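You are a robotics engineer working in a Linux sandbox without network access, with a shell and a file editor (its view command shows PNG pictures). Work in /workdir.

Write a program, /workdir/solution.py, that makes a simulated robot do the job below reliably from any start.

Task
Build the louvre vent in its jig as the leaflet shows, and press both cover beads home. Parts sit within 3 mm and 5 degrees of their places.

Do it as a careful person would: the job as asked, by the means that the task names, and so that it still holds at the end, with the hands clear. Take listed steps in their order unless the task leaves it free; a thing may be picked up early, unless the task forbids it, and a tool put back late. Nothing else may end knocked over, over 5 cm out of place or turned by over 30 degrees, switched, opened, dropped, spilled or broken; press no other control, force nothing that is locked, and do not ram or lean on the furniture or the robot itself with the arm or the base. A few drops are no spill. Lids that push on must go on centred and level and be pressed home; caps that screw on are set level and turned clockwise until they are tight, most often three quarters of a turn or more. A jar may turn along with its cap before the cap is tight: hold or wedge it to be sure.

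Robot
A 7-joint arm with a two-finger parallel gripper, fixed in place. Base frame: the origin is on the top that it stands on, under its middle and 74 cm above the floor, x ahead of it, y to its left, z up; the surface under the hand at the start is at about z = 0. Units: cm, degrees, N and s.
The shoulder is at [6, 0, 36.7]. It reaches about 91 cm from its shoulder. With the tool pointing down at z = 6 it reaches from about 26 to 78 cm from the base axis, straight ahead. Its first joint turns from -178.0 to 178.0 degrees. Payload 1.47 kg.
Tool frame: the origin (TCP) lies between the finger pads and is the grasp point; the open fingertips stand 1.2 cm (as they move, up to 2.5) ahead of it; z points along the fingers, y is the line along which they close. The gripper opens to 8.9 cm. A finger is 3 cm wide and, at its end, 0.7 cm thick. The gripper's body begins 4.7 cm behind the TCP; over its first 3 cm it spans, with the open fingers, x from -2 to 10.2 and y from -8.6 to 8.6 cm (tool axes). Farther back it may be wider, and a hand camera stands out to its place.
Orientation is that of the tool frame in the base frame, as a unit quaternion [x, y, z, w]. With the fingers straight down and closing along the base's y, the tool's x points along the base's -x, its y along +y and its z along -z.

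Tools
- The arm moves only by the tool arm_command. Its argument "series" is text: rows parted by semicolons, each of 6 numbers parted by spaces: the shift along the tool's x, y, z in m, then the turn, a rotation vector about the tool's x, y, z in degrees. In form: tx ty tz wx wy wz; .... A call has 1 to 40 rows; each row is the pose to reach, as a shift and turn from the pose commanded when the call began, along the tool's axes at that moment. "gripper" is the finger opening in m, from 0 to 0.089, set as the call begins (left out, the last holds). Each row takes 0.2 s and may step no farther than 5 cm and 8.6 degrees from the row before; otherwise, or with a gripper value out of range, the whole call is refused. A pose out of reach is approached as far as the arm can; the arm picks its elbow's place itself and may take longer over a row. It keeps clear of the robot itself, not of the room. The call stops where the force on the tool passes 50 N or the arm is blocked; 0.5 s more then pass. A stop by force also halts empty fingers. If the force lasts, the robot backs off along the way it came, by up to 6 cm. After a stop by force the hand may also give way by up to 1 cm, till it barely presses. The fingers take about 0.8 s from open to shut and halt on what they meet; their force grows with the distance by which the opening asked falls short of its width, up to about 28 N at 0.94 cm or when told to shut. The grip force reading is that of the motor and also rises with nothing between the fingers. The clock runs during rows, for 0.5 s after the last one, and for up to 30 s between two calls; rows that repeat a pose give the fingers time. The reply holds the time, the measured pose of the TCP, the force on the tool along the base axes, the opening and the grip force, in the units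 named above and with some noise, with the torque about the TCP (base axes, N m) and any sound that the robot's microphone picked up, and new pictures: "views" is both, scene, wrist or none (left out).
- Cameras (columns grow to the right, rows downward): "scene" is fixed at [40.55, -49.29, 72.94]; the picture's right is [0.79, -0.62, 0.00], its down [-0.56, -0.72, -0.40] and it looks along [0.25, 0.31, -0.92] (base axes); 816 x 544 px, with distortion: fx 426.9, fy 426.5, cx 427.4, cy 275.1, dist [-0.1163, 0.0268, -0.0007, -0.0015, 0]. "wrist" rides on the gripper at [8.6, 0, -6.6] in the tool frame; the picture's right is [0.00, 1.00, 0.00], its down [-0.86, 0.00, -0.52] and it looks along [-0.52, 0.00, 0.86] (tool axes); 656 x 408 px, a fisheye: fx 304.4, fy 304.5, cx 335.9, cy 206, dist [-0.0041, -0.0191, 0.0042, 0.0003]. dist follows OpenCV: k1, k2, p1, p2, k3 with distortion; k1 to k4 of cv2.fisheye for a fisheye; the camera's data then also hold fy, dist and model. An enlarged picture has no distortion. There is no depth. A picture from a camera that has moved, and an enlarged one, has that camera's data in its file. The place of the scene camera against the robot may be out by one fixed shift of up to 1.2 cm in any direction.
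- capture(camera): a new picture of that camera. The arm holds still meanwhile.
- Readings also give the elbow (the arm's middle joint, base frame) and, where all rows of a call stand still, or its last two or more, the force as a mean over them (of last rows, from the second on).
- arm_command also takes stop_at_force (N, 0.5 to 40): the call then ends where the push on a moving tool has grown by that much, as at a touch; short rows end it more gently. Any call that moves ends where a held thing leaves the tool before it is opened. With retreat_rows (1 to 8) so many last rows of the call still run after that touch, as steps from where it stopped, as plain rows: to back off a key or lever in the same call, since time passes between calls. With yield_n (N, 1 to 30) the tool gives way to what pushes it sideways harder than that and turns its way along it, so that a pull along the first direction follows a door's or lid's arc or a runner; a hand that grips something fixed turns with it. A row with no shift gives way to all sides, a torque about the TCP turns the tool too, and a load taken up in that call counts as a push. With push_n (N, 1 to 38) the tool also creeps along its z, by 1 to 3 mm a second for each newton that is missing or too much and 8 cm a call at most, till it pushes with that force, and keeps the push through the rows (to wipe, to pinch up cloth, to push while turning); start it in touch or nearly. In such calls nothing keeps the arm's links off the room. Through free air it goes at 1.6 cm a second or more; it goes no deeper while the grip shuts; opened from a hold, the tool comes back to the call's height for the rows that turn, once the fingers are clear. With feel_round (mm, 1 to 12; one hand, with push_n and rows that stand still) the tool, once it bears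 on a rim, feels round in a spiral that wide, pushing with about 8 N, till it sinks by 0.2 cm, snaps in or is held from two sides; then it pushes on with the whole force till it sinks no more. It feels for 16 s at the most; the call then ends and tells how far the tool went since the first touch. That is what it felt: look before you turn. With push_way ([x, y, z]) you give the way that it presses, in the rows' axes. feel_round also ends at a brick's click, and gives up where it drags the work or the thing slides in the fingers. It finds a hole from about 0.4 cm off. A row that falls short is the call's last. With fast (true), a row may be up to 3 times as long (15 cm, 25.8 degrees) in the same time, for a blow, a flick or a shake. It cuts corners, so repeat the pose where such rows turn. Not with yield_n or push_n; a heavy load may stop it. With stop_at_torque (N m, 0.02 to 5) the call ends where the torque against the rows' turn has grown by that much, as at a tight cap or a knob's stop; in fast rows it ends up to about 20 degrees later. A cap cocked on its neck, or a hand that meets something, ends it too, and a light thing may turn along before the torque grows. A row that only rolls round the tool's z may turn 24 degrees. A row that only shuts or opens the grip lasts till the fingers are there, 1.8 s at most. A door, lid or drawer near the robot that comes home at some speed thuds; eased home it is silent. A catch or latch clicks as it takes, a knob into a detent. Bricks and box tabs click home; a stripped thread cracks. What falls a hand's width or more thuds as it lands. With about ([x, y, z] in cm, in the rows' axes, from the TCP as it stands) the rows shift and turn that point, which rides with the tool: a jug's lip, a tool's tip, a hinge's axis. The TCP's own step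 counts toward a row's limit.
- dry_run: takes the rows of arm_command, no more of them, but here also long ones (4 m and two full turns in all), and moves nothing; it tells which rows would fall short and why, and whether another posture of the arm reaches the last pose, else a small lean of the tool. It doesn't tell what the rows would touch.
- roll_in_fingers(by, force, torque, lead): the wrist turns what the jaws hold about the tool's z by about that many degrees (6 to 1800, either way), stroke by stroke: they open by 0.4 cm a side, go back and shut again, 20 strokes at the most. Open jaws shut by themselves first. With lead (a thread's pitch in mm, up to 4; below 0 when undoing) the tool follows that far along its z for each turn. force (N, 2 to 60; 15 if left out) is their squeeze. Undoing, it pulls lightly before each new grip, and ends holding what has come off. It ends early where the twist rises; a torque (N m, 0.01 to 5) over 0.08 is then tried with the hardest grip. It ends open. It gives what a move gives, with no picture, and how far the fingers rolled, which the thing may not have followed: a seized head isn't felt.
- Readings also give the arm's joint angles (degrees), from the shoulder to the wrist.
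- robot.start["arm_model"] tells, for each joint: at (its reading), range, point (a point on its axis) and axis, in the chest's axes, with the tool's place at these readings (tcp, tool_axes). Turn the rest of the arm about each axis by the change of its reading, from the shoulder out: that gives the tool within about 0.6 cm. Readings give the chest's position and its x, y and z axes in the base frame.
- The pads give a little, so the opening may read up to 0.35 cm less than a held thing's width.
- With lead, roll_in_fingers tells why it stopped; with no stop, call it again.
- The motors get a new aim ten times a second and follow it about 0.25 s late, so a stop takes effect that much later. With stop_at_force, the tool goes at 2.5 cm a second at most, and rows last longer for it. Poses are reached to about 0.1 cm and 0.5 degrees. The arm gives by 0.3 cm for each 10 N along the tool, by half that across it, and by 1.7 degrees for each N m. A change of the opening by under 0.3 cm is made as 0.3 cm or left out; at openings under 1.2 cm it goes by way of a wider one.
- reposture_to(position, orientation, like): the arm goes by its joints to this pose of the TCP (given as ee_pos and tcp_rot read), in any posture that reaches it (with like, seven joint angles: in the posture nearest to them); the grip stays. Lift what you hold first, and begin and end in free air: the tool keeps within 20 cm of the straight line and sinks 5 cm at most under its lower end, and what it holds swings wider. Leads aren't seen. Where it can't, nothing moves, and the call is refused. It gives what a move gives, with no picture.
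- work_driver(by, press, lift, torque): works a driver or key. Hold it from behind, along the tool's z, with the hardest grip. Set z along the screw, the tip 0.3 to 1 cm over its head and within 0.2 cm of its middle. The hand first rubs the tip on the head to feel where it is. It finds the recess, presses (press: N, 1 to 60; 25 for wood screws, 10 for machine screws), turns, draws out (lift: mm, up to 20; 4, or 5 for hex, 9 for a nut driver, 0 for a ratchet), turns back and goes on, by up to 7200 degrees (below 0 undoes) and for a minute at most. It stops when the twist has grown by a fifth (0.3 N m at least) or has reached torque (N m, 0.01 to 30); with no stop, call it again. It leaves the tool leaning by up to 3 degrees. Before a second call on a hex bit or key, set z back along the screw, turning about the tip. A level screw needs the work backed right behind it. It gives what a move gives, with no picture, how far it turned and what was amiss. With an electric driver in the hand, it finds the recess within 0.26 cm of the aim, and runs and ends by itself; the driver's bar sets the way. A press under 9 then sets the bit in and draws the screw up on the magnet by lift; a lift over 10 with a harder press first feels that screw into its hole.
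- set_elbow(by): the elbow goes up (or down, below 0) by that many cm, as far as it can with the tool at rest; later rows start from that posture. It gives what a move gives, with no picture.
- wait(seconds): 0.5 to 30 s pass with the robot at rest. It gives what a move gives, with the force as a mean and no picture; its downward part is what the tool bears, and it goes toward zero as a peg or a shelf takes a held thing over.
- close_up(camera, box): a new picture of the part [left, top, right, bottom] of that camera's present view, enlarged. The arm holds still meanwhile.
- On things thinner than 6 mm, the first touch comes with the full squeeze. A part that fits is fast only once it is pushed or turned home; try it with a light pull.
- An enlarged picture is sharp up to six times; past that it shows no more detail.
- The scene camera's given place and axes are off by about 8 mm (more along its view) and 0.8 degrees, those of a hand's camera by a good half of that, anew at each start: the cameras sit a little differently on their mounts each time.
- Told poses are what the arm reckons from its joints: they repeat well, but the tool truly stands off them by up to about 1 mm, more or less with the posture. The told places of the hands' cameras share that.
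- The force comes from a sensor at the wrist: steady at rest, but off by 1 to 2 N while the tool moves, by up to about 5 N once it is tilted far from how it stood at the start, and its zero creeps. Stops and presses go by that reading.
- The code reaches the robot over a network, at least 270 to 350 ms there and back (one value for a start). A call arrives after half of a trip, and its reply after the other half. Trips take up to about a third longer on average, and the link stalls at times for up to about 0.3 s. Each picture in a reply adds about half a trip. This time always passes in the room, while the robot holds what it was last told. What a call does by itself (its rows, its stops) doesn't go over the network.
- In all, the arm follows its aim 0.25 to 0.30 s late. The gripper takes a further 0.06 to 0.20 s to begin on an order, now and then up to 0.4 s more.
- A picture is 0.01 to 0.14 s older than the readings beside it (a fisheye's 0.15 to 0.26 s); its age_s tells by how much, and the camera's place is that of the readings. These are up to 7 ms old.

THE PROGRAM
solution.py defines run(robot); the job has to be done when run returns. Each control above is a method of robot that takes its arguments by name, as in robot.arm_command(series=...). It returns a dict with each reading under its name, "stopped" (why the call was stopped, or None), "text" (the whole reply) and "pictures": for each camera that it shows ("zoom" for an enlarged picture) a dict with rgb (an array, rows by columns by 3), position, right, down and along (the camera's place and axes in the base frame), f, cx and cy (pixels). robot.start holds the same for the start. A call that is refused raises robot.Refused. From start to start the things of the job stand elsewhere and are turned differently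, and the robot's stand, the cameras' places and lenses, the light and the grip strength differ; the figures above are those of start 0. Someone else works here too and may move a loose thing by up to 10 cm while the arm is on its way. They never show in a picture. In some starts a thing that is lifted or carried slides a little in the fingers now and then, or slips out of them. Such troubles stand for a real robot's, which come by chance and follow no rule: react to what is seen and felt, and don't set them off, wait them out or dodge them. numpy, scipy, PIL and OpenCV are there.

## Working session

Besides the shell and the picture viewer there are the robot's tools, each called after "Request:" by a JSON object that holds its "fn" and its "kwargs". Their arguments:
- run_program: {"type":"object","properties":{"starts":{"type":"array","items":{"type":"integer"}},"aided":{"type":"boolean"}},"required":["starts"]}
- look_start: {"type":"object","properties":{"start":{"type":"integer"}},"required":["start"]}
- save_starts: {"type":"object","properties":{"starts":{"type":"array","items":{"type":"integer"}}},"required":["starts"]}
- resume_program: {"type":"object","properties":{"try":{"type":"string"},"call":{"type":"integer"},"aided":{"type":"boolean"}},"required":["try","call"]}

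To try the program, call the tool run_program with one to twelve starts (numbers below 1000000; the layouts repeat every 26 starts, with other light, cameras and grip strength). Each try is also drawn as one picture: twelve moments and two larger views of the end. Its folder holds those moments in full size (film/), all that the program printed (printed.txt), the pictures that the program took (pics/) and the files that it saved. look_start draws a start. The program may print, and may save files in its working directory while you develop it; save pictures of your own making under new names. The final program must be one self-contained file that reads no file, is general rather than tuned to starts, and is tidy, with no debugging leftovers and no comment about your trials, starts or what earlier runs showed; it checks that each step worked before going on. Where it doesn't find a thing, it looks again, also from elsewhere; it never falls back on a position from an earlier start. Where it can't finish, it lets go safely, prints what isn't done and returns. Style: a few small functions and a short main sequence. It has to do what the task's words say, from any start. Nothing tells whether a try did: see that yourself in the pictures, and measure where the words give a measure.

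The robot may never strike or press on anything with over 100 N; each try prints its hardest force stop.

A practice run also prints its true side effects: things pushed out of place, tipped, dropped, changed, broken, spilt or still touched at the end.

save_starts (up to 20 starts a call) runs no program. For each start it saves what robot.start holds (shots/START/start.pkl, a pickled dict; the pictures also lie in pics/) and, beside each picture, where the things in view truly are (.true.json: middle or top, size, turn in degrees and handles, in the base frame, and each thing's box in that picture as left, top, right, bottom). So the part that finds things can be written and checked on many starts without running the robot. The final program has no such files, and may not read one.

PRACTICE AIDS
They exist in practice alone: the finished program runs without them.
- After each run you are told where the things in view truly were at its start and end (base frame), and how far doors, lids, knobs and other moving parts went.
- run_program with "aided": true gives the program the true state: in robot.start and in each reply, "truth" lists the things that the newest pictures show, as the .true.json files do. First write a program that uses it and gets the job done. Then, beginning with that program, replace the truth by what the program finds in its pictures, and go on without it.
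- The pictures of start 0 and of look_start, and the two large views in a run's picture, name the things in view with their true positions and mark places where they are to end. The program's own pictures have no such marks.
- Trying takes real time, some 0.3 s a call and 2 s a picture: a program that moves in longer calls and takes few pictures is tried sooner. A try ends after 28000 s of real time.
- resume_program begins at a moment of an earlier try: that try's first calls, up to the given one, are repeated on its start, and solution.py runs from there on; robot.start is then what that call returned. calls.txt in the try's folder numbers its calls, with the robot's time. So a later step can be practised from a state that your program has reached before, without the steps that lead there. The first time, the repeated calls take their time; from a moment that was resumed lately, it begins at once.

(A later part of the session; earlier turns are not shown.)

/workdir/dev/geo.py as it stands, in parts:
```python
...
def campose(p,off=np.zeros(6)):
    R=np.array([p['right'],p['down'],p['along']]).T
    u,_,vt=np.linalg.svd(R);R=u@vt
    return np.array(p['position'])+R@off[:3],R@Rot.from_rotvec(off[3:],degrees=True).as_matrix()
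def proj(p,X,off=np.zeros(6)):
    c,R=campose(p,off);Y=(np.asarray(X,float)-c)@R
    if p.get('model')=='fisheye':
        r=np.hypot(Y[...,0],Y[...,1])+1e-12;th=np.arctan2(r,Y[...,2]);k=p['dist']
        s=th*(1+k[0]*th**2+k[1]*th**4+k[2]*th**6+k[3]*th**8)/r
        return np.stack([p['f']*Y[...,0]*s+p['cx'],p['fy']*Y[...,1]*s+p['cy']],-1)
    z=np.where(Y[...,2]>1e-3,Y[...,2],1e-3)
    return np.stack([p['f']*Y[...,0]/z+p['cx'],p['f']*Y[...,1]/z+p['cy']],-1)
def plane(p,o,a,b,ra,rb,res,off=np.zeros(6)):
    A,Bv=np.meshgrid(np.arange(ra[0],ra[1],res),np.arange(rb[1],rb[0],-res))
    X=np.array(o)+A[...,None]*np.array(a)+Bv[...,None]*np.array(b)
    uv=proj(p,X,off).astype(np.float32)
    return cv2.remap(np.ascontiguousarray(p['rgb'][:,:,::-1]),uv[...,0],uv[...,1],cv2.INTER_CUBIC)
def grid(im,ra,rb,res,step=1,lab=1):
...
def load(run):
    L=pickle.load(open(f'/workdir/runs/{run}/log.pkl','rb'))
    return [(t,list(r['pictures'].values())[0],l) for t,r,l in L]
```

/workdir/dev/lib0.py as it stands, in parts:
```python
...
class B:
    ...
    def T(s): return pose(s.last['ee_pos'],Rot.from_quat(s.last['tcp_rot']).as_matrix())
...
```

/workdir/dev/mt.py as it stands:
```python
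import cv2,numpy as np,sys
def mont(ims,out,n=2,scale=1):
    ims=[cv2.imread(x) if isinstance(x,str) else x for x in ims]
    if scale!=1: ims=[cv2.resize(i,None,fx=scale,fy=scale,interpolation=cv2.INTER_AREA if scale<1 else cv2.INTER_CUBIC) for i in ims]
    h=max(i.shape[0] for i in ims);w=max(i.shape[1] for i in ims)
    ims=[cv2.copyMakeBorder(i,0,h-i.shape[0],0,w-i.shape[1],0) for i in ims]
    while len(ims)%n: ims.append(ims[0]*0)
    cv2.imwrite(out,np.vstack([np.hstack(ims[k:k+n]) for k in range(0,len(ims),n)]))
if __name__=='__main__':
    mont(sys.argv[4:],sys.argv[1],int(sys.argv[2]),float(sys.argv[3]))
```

```bash
cd /workdir; cut -c1-190 runs/006_start1/printed.txt | head -92
```

```text
goto [40 -8 20] [-13. -11.   0. 152.   0.  39. -13.] 0.0 -> [40.03, -8.03, 20.0] [-12.2, -10.4, -1.2, 151.6, -0.2, 38.9, -13.0] None [0.0, 0.5, -0.2]
goto [30.   2.6  8. ] [  6.   0.   0. 174.   0.   6.   6.] 0.0 -> [29.95, 2.59, 7.97] [-3.3, 0.2, 9.3, 174.0, -0.4, 5.7, 6.4] None [-0.2, 0.5, -0.3]
wait 7.0 [0.8 0.  0. ] [0.11 0.   0.  ] [-3.3, 0.3, 9.4, 173.9, 0.1, 5.7, 6.0] [-0.3, 0.3, -0.2] [-0.04, -0.04, 0.0] None
wait 8.9 [0.8 0.  0. ] [0.11 0.   0.  ] [-3.3, 0.3, 9.4, 173.9, 0.1, 5.7, 6.0] [-0.2, 0.6, -0.3] [-0.08, -0.03, 0.0] None
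zero 10.0 [0.8 0.  0. ] [0.11 0.   0.  ] [-3.3, 0.3, 9.4, 173.9, 0.1, 5.7, 6.0] [-0.2, 0.6, -0.2] [-0.09, -0.03, 0.0] None
zero 11.1 [0.8 0.  0. ] [0.11 0.   0.  ] [-3.3, 0.3, 9.4, 173.9, 0.1, 5.7, 6.0] [-0.3, 0.4, -0.3] [-0.06, -0.04, 0.0] None
zero 12.1 [0.8 0.  0. ] [0.11 0.   0.  ] [-3.3, 0.3, 9.4, 173.9, 0.1, 5.7, 6.0] [-0.3, 0.5, -0.2] [-0.07, -0.05, 0.0] None
zero 13.2 [0.8 0.  0. ] [0.11 0.   0.  ] [-3.3, 0.3, 9.4, 173.9, 0.1, 5.7, 6.0] [-0.2, 0.4, -0.2] [-0.06, -0.04, 0.0] None
zero 14.2 [0.8 0.  0. ] [0.11 0.   0.  ] [-3.3, 0.3, 9.4, 173.9, 0.1, 5.7, 6.0] [-0.2, 0.5, -0.3] [-0.07, -0.03, 0.0] None
wait 16.1 [0.8 0.  0. ] [0.11 0.   0.  ] [-3.3, 0.3, 9.4, 173.9, 0.1, 5.7, 6.0] [-0.2, 0.4, -0.2] [-0.06, -0.03, 0.0] None
wait 17.9 [0.8 0.  0. ] [0.11 0.   0.  ] [-3.3, 0.3, 9.4, 173.9, 0.1, 5.7, 6.0] [-0.2, 0.4, -0.3] [-0.06, -0.03, 0.0] None
zero5 19.7 [0.8 0.  0. ] [0.11 0.   0.  ] [-3.3, 0.3, 9.4, 173.9, 0.1, 5.7, 6.0] [-0.1, 0.3, -0.2] [-0.04, -0.01, 0.0] None
zero5 21.5 [0.8 0.  0. ] [0.11 0.   0.  ] [-3.3, 0.3, 9.4, 173.9, 0.1, 5.7, 6.0] [-0.1, 0.5, -0.3] [-0.07, -0.02, 0.0] None
zero5 23.5 [0.8 0.  0. ] [0.11 0.   0.  ] [-3.3, 0.3, 9.4, 173.9, 0.1, 5.7, 6.0] [-0.2, 0.3, -0.2] [-0.04, -0.03, 0.0] None
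step0+1 24.5 [0.8 0.  0. ] [0.11 0.   0.  ] [-3.3, 0.3, 9.4, 173.9, 0.1, 5.7, 6.0] [-0.3, 0.3, -0.2] [-0.04, -0.04, 0.0] None
step0+1 25.6 [0.8 0.  0. ] [0.11 0.   0.  ] [-3.3, 0.3, 9.4, 173.9, 0.1, 5.7, 6.0] [-0.2, 0.3, -0.4] [-0.05, -0.03, 0.0] None
step0+1 26.7 [ 1.6 -0.4 -0.4] [0.11 0.   0.  ] [-3.2, 0.4, 9.4, 173.7, -0.2, 5.8, 6.3] [0.0, 0.5, -0.3] [-0.08, 0.0, 0.0] None
step0+1 27.8 [ 1.5 -0.4 -0.3] [0.11 0.   0.  ] [-3.2, 0.5, 9.4, 173.8, -0.1, 5.8, 6.3] [0.0, 0.5, -0.3] [-0.08, 0.0, 0.0] None
step0+1 28.8 [ 1.6 -0.4 -0.3] [0.11 0.   0.  ] [-3.2, 0.5, 9.4, 173.8, -0.1, 5.8, 6.3] [-0.1, 0.5, -0.3] [-0.08, -0.01, 0.01] None
step0-1 29.9 [ 1.6 -0.4 -0.3] [0.11 0.   0.  ] [-3.2, 0.5, 9.4, 173.8, -0.1, 5.8, 6.3] [-0.1, 0.4, -0.3] [-0.06, -0.01, 0.0] None
step0-1 30.9 [ 1.6 -0.4 -0.3] [0.11 0.   0.  ] [-3.2, 0.5, 9.4, 173.8, -0.1, 5.8, 6.3] [0.1, 0.5, -0.2] [-0.09, 0.01, 0.0] None
step0-1 31.9 [ 1.6 -0.4 -0.3] [0.11 0.   0.  ] [-3.2, 0.5, 9.4, 173.8, -0.1, 5.8, 6.3] [-0.1, 0.5, -0.3] [-0.08, -0.01, 0.0] None
step0-1 33.0 [0.5 0.  0. ] [0.11 0.   0.  ] [-3.3, 0.4, 9.4, 173.9, 0.0, 5.7, 6.1] [0.1, 0.6, -0.2] [-0.09, 0.02, 0.0] None
step0-1 34.1 [0.6 0.  0. ] [0.11 0.   0.  ] [-3.3, 0.4, 9.4, 173.9, 0.0, 5.7, 6.1] [0.0, 0.6, -0.2] [-0.09, 0.01, 0.0] None
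step1+1 35.1 [0.6 0.  0. ] [0.11 0.   0.  ] [-3.3, 0.4, 9.4, 173.9, 0.0, 5.7, 6.1] [0.0, 0.5, -0.3] [-0.08, -0.01, 0.0] None
step1+1 36.2 [0.6 0.  0. ] [0.11 0.   0.  ] [-3.3, 0.4, 9.4, 173.9, 0.0, 5.7, 6.1] [0.0, 0.5, -0.2] [-0.07, 0.01, 0.0] None
step1+1 37.2 [ 0.2  1.4 -0.2] [0.11 0.   0.  ] [-3.4, 0.3, 9.2, 174.0, 0.2, 5.6, 5.6] [0.1, 0.6, -0.2] [-0.08, 0.03, 0.0] None
step1+1 38.3 [ 0.2  1.4 -0.3] [0.11 0.   0.  ] [-3.4, 0.3, 9.2, 174.0, 0.1, 5.7, 5.7] [0.1, 0.7, 0.0] [-0.09, 0.03, 0.0] None
step1+1 39.4 [ 0.2  1.4 -0.2] [0.11 0.   0.  ] [-3.4, 0.3, 9.2, 174.0, 0.1, 5.7, 5.7] [0.1, 0.5, -0.2] [-0.06, 0.03, 0.0] None
step1-1 40.4 [ 0.2  1.4 -0.2] [0.11 0.   0.  ] [-3.4, 0.3, 9.2, 174.0, 0.1, 5.7, 5.7] [0.2, 0.6, -0.1] [-0.08, 0.04, -0.01] None
step1-1 41.5 [ 0.2  1.4 -0.2] [0.11 0.   0.  ] [-3.4, 0.3, 9.2, 174.0, 0.1, 5.7, 5.7] [0.2, 0.6, -0.1] [-0.08, 0.03, 0.0] None
step1-1 42.5 [ 0.6 -0.2  0. ] [0.11 0.   0.  ] [-3.3, 0.4, 9.3, 173.9, -0.1, 5.7, 6.1] [0.0, 0.2, -0.1] [-0.03, 0.01, -0.01] None
step1-1 43.6 [ 0.6 -0.1  0. ] [0.11 0.   0.  ] [-3.3, 0.4, 9.3, 173.9, 0.0, 5.7, 6.1] [0.2, 0.3, -0.3] [-0.04, 0.03, -0.01] None
step1-1 44.7 [ 0.6 -0.1  0. ] [0.11 0.   0.  ] [-3.3, 0.4, 9.3, 173.9, 0.0, 5.7, 6.1] [0.1, 0.2, -0.3] [-0.03, 0.02, -0.01] None
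step2+1 45.8 [ 0.6 -0.1  0. ] [0.11 0.   0.  ] [-3.3, 0.4, 9.3, 173.9, 0.0, 5.7, 6.1] [0.0, 0.1, -0.2] [-0.02, 0.01, -0.01] None
step2+1 46.8 [ 0.6 -0.1  0. ] [0.11 0.   0.  ] [-3.3, 0.4, 9.3, 173.9, 0.0, 5.7, 6.1] [0.2, 0.1, -0.1] [-0.01, 0.03, -0.01] None
step2+1 47.9 [0.9 0.  1. ] [0.11 0.   0.  ] [-3.3, 0.8, 9.2, 173.9, -0.7, 5.3, 6.5] [0.3, 0.4, 0.1] [-0.06, 0.04, 0.01] None
step2+1 48.9 [0.7 0.  1.1] [0.11 0.   0.  ] [-3.3, 0.8, 9.2, 173.9, -0.6, 5.3, 6.5] [0.2, 0.6, 0.0] [-0.08, 0.03, 0.0] None
step2+1 50.0 [0.7 0.  1.1] [0.11 0.   0.  ] [-3.3, 0.8, 9.2, 173.9, -0.6, 5.3, 6.5] [0.4, 0.5, 0.0] [-0.07, 0.06, 0.0] None
step2-1 51.0 [0.7 0.  1.1] [0.11 0.   0.  ] [-3.3, 0.8, 9.2, 173.9, -0.6, 5.3, 6.5] [0.3, 0.5, -0.1] [-0.07, 0.05, 0.0] None
step2-1 52.1 [0.7 0.  1.1] [0.11 0.   0.  ] [-3.3, 0.8, 9.2, 173.9, -0.6, 5.3, 6.5] [0.3, 0.6, -0.1] [-0.08, 0.04, 0.0] None
step2-1 53.1 [0.5 0.  0. ] [0.11 0.   0.  ] [-3.3, 0.4, 9.4, 173.9, -0.1, 5.7, 6.1] [0.4, 0.6, 0.1] [-0.08, 0.06, 0.0] None
step2-1 54.2 [0.6 0.1 0. ] [0.11 0.   0.  ] [-3.3, 0.4, 9.4, 173.9, -0.1, 5.6, 6.1] [0.3, 0.6, 0.1] [-0.08, 0.04, 0.0] None
step2-1 55.3 [0.6 0.1 0. ] [0.11 0.   0.  ] [-3.3, 0.4, 9.4, 173.9, -0.1, 5.6, 6.1] [0.5, 0.4, 0.1] [-0.05, 0.07, 0.0] None
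rz 56.4 [0.6 0.1 0. ] [0.11 0.   0.  ] [-3.3, 0.4, 9.4, 173.9, -0.1, 5.6, 6.1] [0.4, 0.6, 0.0] [-0.08, 0.06, 0.0] None
rz 57.5 [0.6 0.1 0. ] [0.11 0.   0.46] [-3.3, 0.4, 9.3, 173.9, -0.1, 5.6, 6.6] [0.4, 0.7, 0.1] [-0.09, 0.07, 0.0] None
rz 58.5 [0.6 0.1 0. ] [0.11 0.   0.46] [-3.3, 0.4, 9.3, 173.9, -0.1, 5.6, 6.6] [0.4, 0.8, 0.1] [-0.1, 0.06, 0.0] None
rz 59.6 [0.6 0.1 0. ] [0.11 0.   1.03] [-3.3, 0.4, 9.3, 173.9, -0.1, 5.6, 7.2] [0.4, 0.6, -0.1] [-0.07, 0.07, 0.0] None
dz5 60.6 [ 0.8 -0.1  4.7] [0.11 0.   1.03] [-3.3, 2.2, 8.3, 173.7, -3.4, 4.2, 9.4] [0.3, 0.3, -0.2] [-0.04, 0.04, 0.0] None
dz5 61.7 [ 0.8 -0.1  9.4] [0.11 0.   0.92] [-1.6, 4.1, 5.4, 173.3, -7.2, 2.6, 11.9] [0.2, 0.5, 0.0] [-0.06, 0.03, 0.0] None
dz5 62.8 [ 0.   0.5 14.5] [0.11 0.   1.03] [0.9, 5.9, 2.2, 173.2, -9.4, 1.0, 13.4] [0.4, 0.5, -0.2] [-0.07, 0.07, 0.01] None
uz5 64.7 [ 0.4  0.1 10.4] [0.11 0.   1.03] [-1.3, 4.3, 5.0, 173.4, -7.7, 2.4, 12.3] [0.5, 0.5, -0.3] [-0.07, 0.09, -0.01] None
uz5 66.7 [0.5 0.  4.7] [0.11 0.   1.03] [-3.4, 2.2, 8.3, 173.7, -3.7, 4.1, 9.5] [0.0, 0.5, -0.3] [-0.08, 0.01, 0.0] None
uz5 68.5 [ 0.3  0.1 -0.3] [0.11 0.   0.92] [-3.6, 0.2, 9.7, 174.0, 0.2, 5.8, 6.9] [0.4, 0.6, -0.1] [-0.08, 0.06, 0.0] None
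grip 70.2 [ 0.5  0.2 -0.4] [0.11 0.   1.03] [-3.6, 0.2, 9.7, 174.0, 0.2, 5.8, 6.9] [0.4, 0.5, -0.1] [-0.07, 0.05, 0.0] None
8.88 0.0
touch 73.7 [ 1.3 -0.3 55.8] [0.   0.   1.03] [8.6, 21.2, -4.9, 169.6, -9.4, -10.9, 14.3] [0.5, 1.2, 1.7] [-0.13, 0.03, 0.01] stopped in row 4: the force on the tool changed by as much as was
z [30.08, 2.62, 2.39] 
wait 75.0 [ 1.  -0.2 55.8] [0.   0.   0.92] [8.6, 21.2, -4.9, 169.6, -9.4, -10.9, 14.2] [0.6, 0.8, 0.9] [-0.13, 0.02, 0.02] None
up 76.1 [-0.7  0.  36.5] [0.11 0.   1.03] [7.1, 14.1, -4.0, 171.7, -10.2, -5.8, 14.4] [0.1, 0.6, 0.0] [-0.09, 0.02, 0.0] None
grip 78.2 [-0.3  0.  36.6] [0.11 0.   1.03] [7.0, 14.1, -3.9, 171.6, -10.2, -5.8, 14.4] [0.4, 0.6, -0.2] [-0.09, 0.06, 0.0] None
5.0 0.2
touch 79.8 [ 0.1  0.1 45.2] [0.   0.   1.03] [7.9, 17.3, -4.6, 170.8, -9.7, -8.2, 14.2] [0.2, 0.8, 1.3] [-0.08, 0.0, 0.01] stopped in row 1: the force on the tool changed by as much as was a
z [29.96, 2.58, 3.45] 
wait 81.1 [ 0.1  0.1 45.2] [0.   0.   1.03] [7.9, 17.3, -4.6, 170.8, -9.8, -8.2, 14.2] [0.3, 0.8, 1.1] [-0.1, 0.0, 0.01] None
up 82.1 [ 0.5 -0.2 25.3] [0.11 0.11 1.03] [5.3, 10.0, -2.3, 172.3, -10.6, -2.4, 14.6] [0.4, 0.6, 0.3] [-0.09, 0.06, 0.0] None
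grip 84.2 [ 0.6 -0.1 25.5] [0.11 0.   1.03] [5.1, 10.1, -2.2, 172.2, -10.6, -2.4, 14.6] [0.2, 0.6, 0.3] [-0.09, 0.02, -0.01] None
2.2 0.1
touch 86.1 [-0.2 -0.1 43. ] [0.   0.   1.03] [7.8, 16.5, -4.4, 171.0, -9.8, -7.6, 14.2] [0.2, 0.9, 1.5] [-0.13, 0.09, 0.0] stopped in row 2: the force on the tool changed by as much as was a
z [29.93, 2.6, 3.67] 
wait 87.4 [-0.3 -0.2 43. ] [0.11 0.   1.03] [7.7, 16.5, -4.4, 171.0, -9.9, -7.6, 14.2] [0.3, 0.7, 0.3] [-0.11, 0.04, 0.01] None
up 88.4 [ 0.2  0.3 22.8] [0.   0.   0.92] [4.4, 9.1, -1.7, 172.5, -10.8, -1.6, 14.5] [0.1, 0.9, -0.2] [-0.12, 0.02, 0.0] None
grip 90.5 [ 0.6  0.2 23. ] [0.11 0.   1.03] [4.3, 9.2, -1.5, 172.4, -10.8, -1.6, 14.5] [0.2, 0.8, -0.1] [-0.1, 0.03, -0.01] None
0.6 0.1
touch 92.5 [ 0.9  0.1 43.2] [0.11 0.   1.03] [7.6, 16.6, -4.3, 170.8, -9.9, -7.5, 14.2] [0.1, 0.5, 0.3] [-0.07, 0.01, 0.0] stopped in row 2: the force on the tool changed by as much as was a
z [30.04, 2.58, 3.65] 
wait 93.9 [ 0.7  0.1 43.3] [0.11 0.   1.03] [7.6, 16.6, -4.3, 170.9, -9.9, -7.6, 14.2] [0.2, 0.7, 0.4] [-0.1, 0.0, 0.0] None
up 95.1 [ 0.4 -0.2 23.4] [0.11 0.   0.92] [4.5, 9.3, -1.7, 172.5, -10.7, -1.8, 14.5] [0.2, 0.7, -0.1] [-0.1, 0.02, 0.0] None
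grip 97.0 [ 0.6 -0.3 23.5] [0.11 0.   1.03] [4.5, 9.3, -1.7, 172.4, -10.7, -1.8, 14.5] [0.1, 0.6, -0.1] [-0.08, 0.02, 0.0] None
0.0 22.8
touch 98.9 [ 0.7  0.2 43.8] [0.11 0.   1.03] [7.6, 16.8, -4.4, 170.9, -9.9, -7.7, 14.2] [0.1, 0.6, 0.4] [-0.08, 0.02, 0.0] stopped in row 2: the force on the tool passed its limit at 50 N (t
z [30.02, 2.57, 3.59] 
wait 100.2 [ 0.5 -0.1 43.8] [0.11 0.   1.03] [7.7, 16.8, -4.4, 170.9, -9.9, -7.7, 14.3] [0.5, 0.3, 0.7] [-0.06, 0.05, 0.01] None
up 101.3 [ 0.2 -0.3 24. ] [0.11 0.11 1.03] [4.9, 9.5, -2.1, 172.5, -10.7, -2.1, 14.6] [0.4, 0.9, 0.3] [-0.12, 0.07, 0.0] None
goto [30.   2.6 14. ] [  6. -21.   0. 175.   0.  26.   6.] 0.0 -> [29.95, 2.59, 13.98] [7.1, -21.1, -1.1, 174.8, -1.2, 26.4, 7.2] None [0.3, 0.5, 0.1]
goto [ 30 -12  14] [-27. -15.   0. 169.   0.  25. -27.] 0.0 -> [30.04, -12.03, 13.96] [-25.6, -14.6, -1.2, 169.4, -0.7, 25.2, -26.1] None [0.0, 1.0, -0.1]
goto [ 24 -12   6] [-34.   6.   0. 177.  -0.  -3. -34.] 0.0 -> [24.0, -11.97, 6.03] [-31.6, 5.7, -2.5, 177.4, -2.2, -3.1, -31.9] None [0.2, 0.5, 0.0]
grip 108.8 [-59.3 145.7  19.3] [-0.11 -0.11  0.  ] [-31.4, 5.7, -2.7, 177.4, -2.1, -3.1, -32.0] [0.2, 0.4, 0.0] [-0.06, 0.03, 0.01] None
touch 111.5 [-58.7 145.6  55.9] [0. 0. 0.] [-32.3, 21.1, -1.9, 173.9, -2.7, -15.0, -31.4] [0.3, 0.4, 1.4] [-0.03, -0.01, -0.01] stopped in row 3: the force on the tool changed by as much as 
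z [24.08, -11.97, 2.38] time_s: 111.5
ee_pos: [24.08, -11.97, 2.38]
tcp_rot: [1.0, 0.0, 0.0, 0.0]
```

```bash
cd /workdir/dev; cat > c6.py <<'E'
from geo import *
L=load('006_start1');off=np.load('off1.npy')
ims=[]
for i in (0,2,4,6,8):
    t,p,l=L[i];R=Rot.from_quat(l['tcp_rot']).as_matrix();o=np.array(l['ee_pos'])
    c,_=campose(p);d=R.T@(c-o);print(d)
    ax=R[:,1] if abs(d[0])>abs(d[1]) else R[:,0]
    ims.append(grid(plane(p,o,ax,-R[:,2],(-12,13),(-4,20),.05),(-12,13),(-4,20),.05,1,2))
ims.append(cv2.resize(L[3][1]['rgb'][:,:,::-1],(480,480)))
mont(ims,'a.png',3)
E
python3 c6.py
```

```text
[ 12.534  35.055 -41.333]
[ 12.534  35.055 -41.343]
[ 12.534  35.055 -41.343]
[-34.932  12.648 -41.432]
[ 35.206 -12.465 -41.168]
```

View /workdir/dev/a.png

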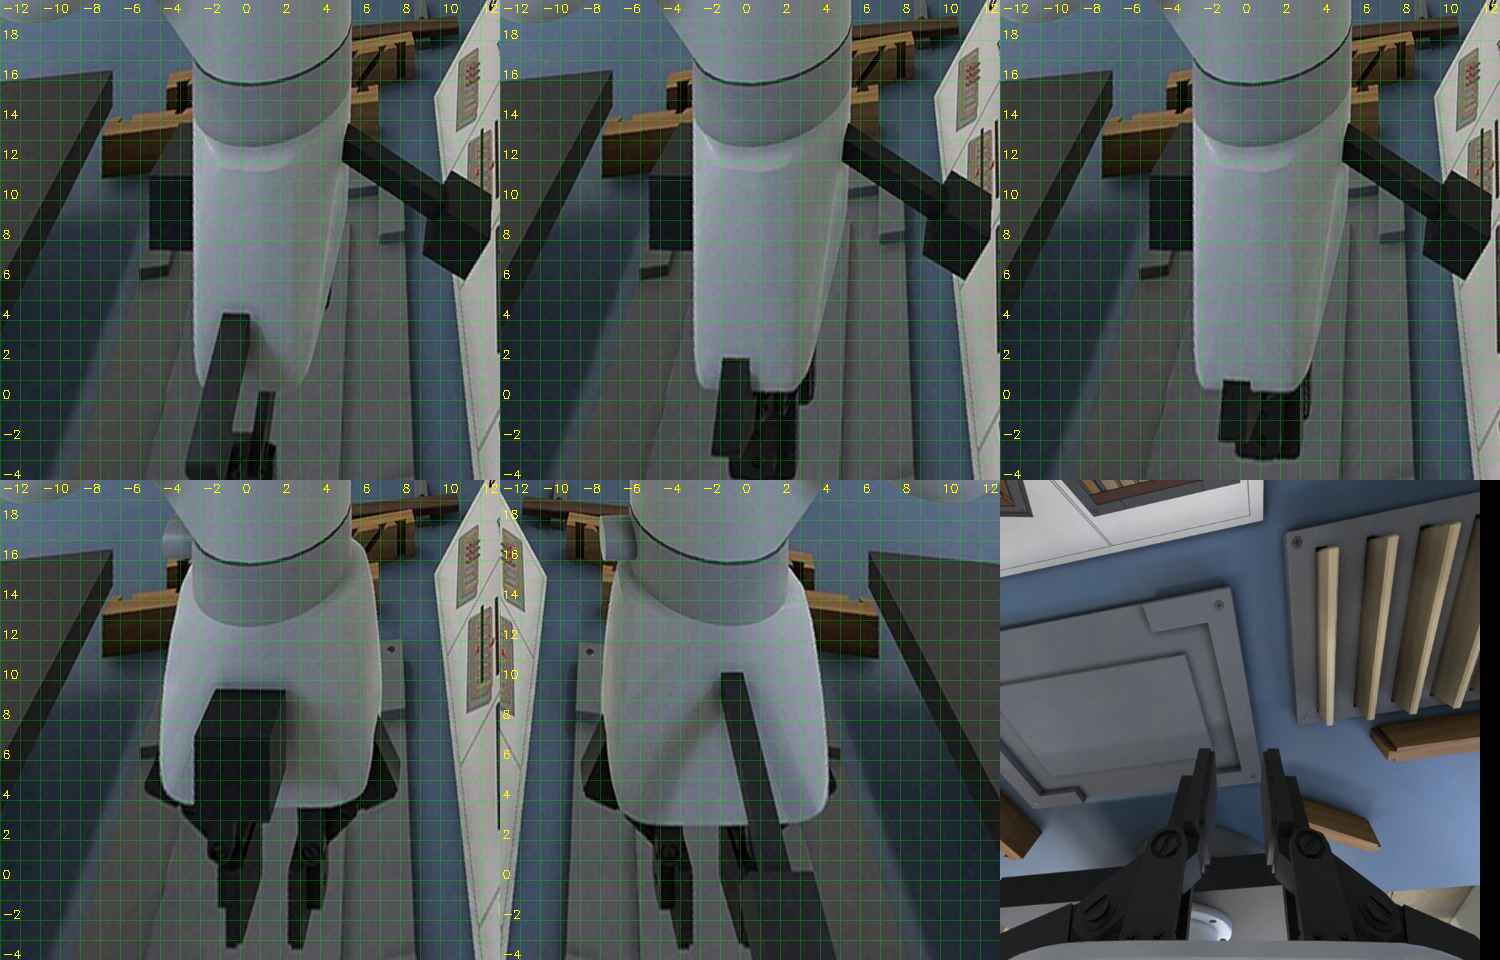

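```bash
cd /workdir
cd dev; cat > c7.py <<'E'
from geo import *
L=load('004_start1');off=np.load('off1.npy')
X,Y,Z=np.eye(3);ims=[]
for i in (4,20,25+4):
    t,p,l=L[i];ims.append(grid(plane(p,Z*10,X,Y,(-25,25),(-25,25),.1,off),(-25,25),(-25,25),.1,5,5))
for i in (2,4,19):
    p=pickle.load(open(f'../shots/{i}/start.pkl','rb'))['pictures']['scene']
    K=np.array([[p['f'],0,p['cx']],[0,p['fy'],p['cy']],[0,0,1]]);p=dict(p,rgb=cv2.undistort(p['rgb'],K,p['dist']),model='pin')
    ims.append(grid(plane(p,Z*10,X,Y,(-25,25),(-25,25),.1),(-25,25),(-25,25),.1,5,5))
mont(ims[1:]+[ims[0]],'a.png',3)
def ray(p,uv):
    c,R=campose(p,off);return c,R@np.array([(uv[0]-p['cx'])/p['f'],(uv[1]-p['cy'])/p['f'],1])
def tri(rs):
    A=sum(np.eye(3)-np.outer(d,d)/(d@d) for c,d in rs);b=sum((np.eye(3)-np.outer(d,d)/(d@d))@c for c,d in rs);return np.linalg.solve(A,b)
print(tri([ray(L[15][1],(408,540)),ray(L[17][1],(1064-656,645))]))
for uv in((408,540),(412,587)):
  c,d=ray(L[15][1],uv);print([(c+d*(z-c[2])/d[2]) for z in (7,8,10)])
E
python3 c7.py
```

```text
[13.734 21.725  6.888]
[array([13.89 , 21.733,  7.   ]), array([15.294, 22.005,  8.   ]), array([18.101, 22.55 , 10.   ])]
[array([ 7.95 , 20.866,  7.   ]), array([ 9.735, 21.194,  8.   ]), array([13.306, 21.85 , 10.   ])]
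```

View /workdir/dev/a.png

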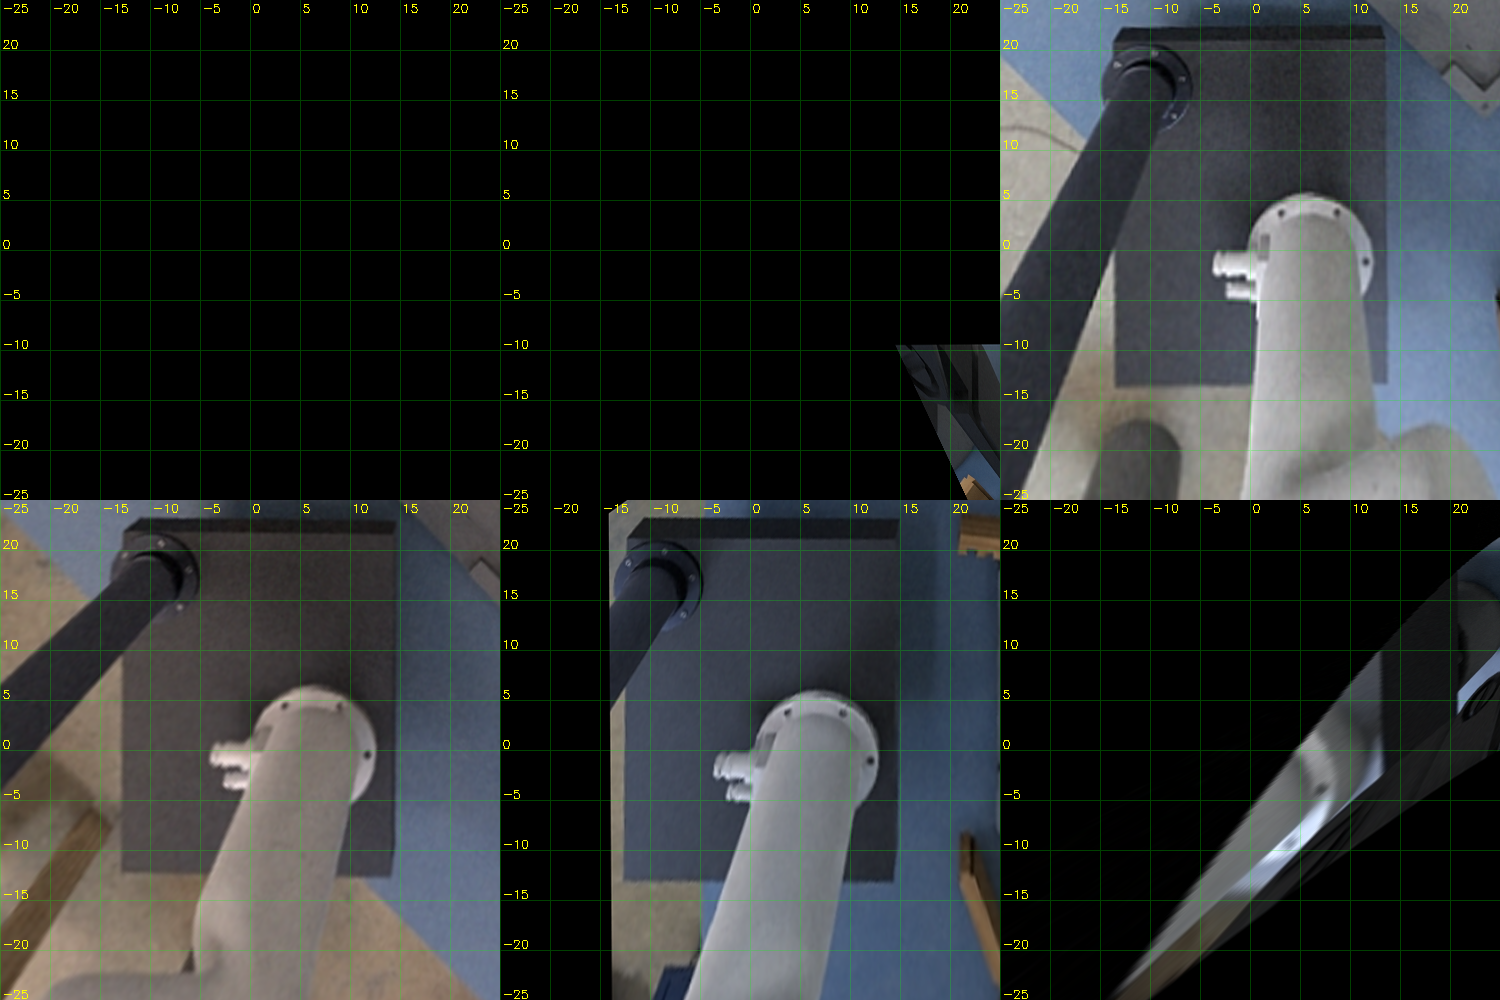

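```bash
cd /workdir
cd dev; cat > c8.py <<'E'
from geo import *
import json
for i in range(26):
    p=pickle.load(open(f'../shots/{i}/start.pkl','rb'))['pictures']['wrist']
    T={}
    for c in('scene','wrist'):
        for t in json.load(open(f'../shots/{i}/pics/000_{c}.true.json'))['things']: T[(t['name'],tuple(t['centre']))]=t
    im=cv2.GaussianBlur(p['rgb'].astype(np.float32),(0,0),.7)+4
    F=np.dstack([np.log(im[...,0]/im[...,2]),np.log(im[...,0]/im[...,1]),np.log(im.mean(2))])
    def samp(X):
        uv=proj(p,X).round().astype(int);ok=(uv[:,0]>30)&(uv[:,0]<626)&(uv[:,1]>0)&(uv[:,1]<265)
        return F[uv[ok,1],uv[ok,0]]
    S={}
    sl=[t for t in T.values() if t['name']=='louvre slat'];a=np.radians(sl[0]['yaw']);X=np.array([np.cos(a),np.sin(a),0]);Y=np.cross([0,0,1],X)
    jig=np.array(sl[0]['centre'])*[1,1,0]-21.8*X-5*Y
    g=np.mgrid[-1:1:9j,-1:1:9j].reshape(2,-1).T
    S['jig']=[samp(jig+g[:,:1]*X*12+g[:,1:]*Y*8+[0,0,1])]
    S['tab']=[samp(jig+X*25-Y*10+g[:,:1]*X*40+g[:,1:]*Y*8)]
    for t in T.values():
        if t['name']=='leaflet':continue
        a=np.radians(t['yaw']+(90 if t['size'][1]>10 else 0));d=np.array([np.cos(a),np.sin(a),0])
        S.setdefault(t['name'].split()[1],[]).append(samp(np.array(t['centre'])+[0,0,t['size'][2]/2-.4]+np.linspace(-.4,.4,20)[:,None]*max(t['size'])*d))
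    M={k:np.median(np.vstack(v),0) for k,v in S.items() if len(np.vstack(v))>10}
    t=M.get('tab',np.zeros(3))
    print(i,jig[:2].round(1),'tab',t.round(2),*[f'{k} {(v-t).round(2)}' for k,v in M.items() if k!='tab'])
E
python3 c8.py
```

```text
0 [35.  -7.5] tab [-0.36 -0.21  4.5 ] jig [0.33 0.18 0.12] slat [0.69 0.29 0.34] side [ 1.15  0.49 -0.3 ] end [1.09 0.48 0.2 ] bead [ 1.11  0.55 -0.96]
1 [30.   2.5] tab [0. 0. 0.] jig [-0.1  -0.03  4.46] slat [0.34 0.11 4.6 ] side [0.62 0.26 4.61] bead [0.38 0.25 4.08]
2 [22.9 26.6] tab [-0.36 -0.17  4.45] jig [0.37 0.19 0.09] slat [ 0.67  0.29 -0.02] end [ 1.16  0.5  -0.02]
3 [22.9 19.5] tab [-0.24 -0.09  4.17] jig [0.16 0.06 0.04] end [ 0.91  0.36 -0.33]
4 [22.9 26.6] tab [-0.44 -0.19  4.67] jig [0.38 0.18 0.05] slat [0.76 0.31 0.4 ] end [0.96 0.45 0.05]
5 [35.  -7.5] tab [-0.39 -0.22  4.2 ] jig [0.27 0.15 0.1 ] slat [0.62 0.27 0.38] side [0.94 0.43 0.14] end [1.01 0.44 0.21] bead [ 0.27  0.2  -0.07]
6 [35.  -2.5] tab [-0.15 -0.06  4.32] jig [0.05 0.03 0.15] slat [ 0.35  0.15 -0.34] side [0.8  0.33 0.25] bead [ 0.55  0.32 -0.28]
7 [ 35.  -17.5] tab [-0.09 -0.04  4.27] jig [ 0.03  0.03 -0.04] slat [ 0.52  0.18 -0.24] end [0.74 0.31 0.21]
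8 [ 30.  -12.5] tab [-0.31 -0.15  4.9 ] jig [ 0.3   0.15 -0.  ] slat [0.65 0.27 0.39] end [1.01 0.43 0.17]
9 [35.   2.5] tab [-0.28 -0.15  4.46] jig [0.31 0.17 0.17] slat [0.69 0.29 0.2 ] end [1.   0.45 0.17]
10 [30.  -2.5] tab [-0.12 -0.06  4.45] jig [0.03 0.01 0.03] slat [0.51 0.2  0.61]
11 [ 35.  -12.4] tab [-0.36 -0.19  4.35] jig [0.33 0.17 0.08] slat [0.7  0.3  0.41] side [1.05 0.47 0.26] end [1.04 0.47 0.18] bead [0.9  0.43 0.28]
12 [44.1  5.4] tab [-0.21 -0.05  4.26] jig [0.07 0.02 0.01] side [0.88 0.34 0.04] end [0.85 0.33 0.05]
13 [35.  -7.4] tab [-0.37 -0.17  4.2 ] jig [0.32 0.16 0.11] side [ 1.11  0.47 -0.14] end [1.05 0.46 0.32]
14 [35.  -2.5] tab [0. 0. 0.] jig [0.02 0.01 4.71] slat [0.43 0.14 4.37] bead [0.75 0.43 4.2 ]
15 [30.  -2.5] tab [-0.01 -0.01  1.5 ] jig [-0.04 -0.    2.59] slat [0.45 0.16 2.11] bead [-0.34 -0.15  2.63]
16 [35.  -7.5] tab [-0.5  -0.24  4.56] jig [0.36 0.18 0.18] slat [0.7  0.29 0.36] side [ 1.    0.44 -0.29] end [1.07 0.46 0.18]
17 [ 35.  -17.5] tab [-0.31 -0.16  4.26] jig [0.33 0.17 0.07] slat [ 0.73  0.31 -0.33] side [ 1.14  0.47 -0.53] end [1.07 0.46 0.06] bead [ 0.68  0.4  -1.04]
18 [30.   2.5] tab [-0.08 -0.02  3.99] jig [0.02 0.01 0.45] slat [0.47 0.15 0.16] end [0.74 0.29 0.36]
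19 [35.  -2.5] tab [-0.48 -0.22  4.21] jig [0.3  0.17 0.14] slat [0.67 0.3  0.27] side [1.05 0.47 0.2 ] end [1.08 0.47 0.21] bead [ 0.63  0.39 -0.27]
20 [44.1  5.4] tab [-0.14 -0.05  4.62] jig [ 0.01  0.01 -0.08] side [0.74 0.29 0.15] end [0.49 0.22 0.2 ] bead [ 0.57  0.33 -0.36]
21 [51.2 -1.7] tab [-0.35 -0.18  4.37] jig [0.38 0.21 0.11] side [1.19 0.52 0.25] end [0.67 0.36 0.35] bead [ 0.93  0.52 -0.31]
22 [51.2 -1.7] tab [-0.32 -0.16  4.46] jig [ 0.31  0.15 -0.01] slat [ 0.76  0.3  -0.23] end [0.83 0.4  0.27]
23 [30.  37.6] tab [-0.3  -0.17  4.25] jig [0.31 0.16 0.23] slat [0.69 0.28 0.23] side [0.85 0.39 0.33] end [ 1.11  0.45 -0.09] bead [0.15 0.11 0.06]
24 [ 35.  -12.5] tab [-0.13 -0.04  4.31] jig [0.1  0.04 0.09] slat [0.5  0.18 0.28] side [ 0.98  0.38 -0.6 ] end [0.87 0.35 0.12] bead [ 0.54  0.32 -1.11]
25 [44.1  5.4] tab [-0.48 -0.23  4.43] jig [0.35 0.18 0.  ] slat [ 0.56  0.26 -0.17] end [1.1  0.48 0.24]
```

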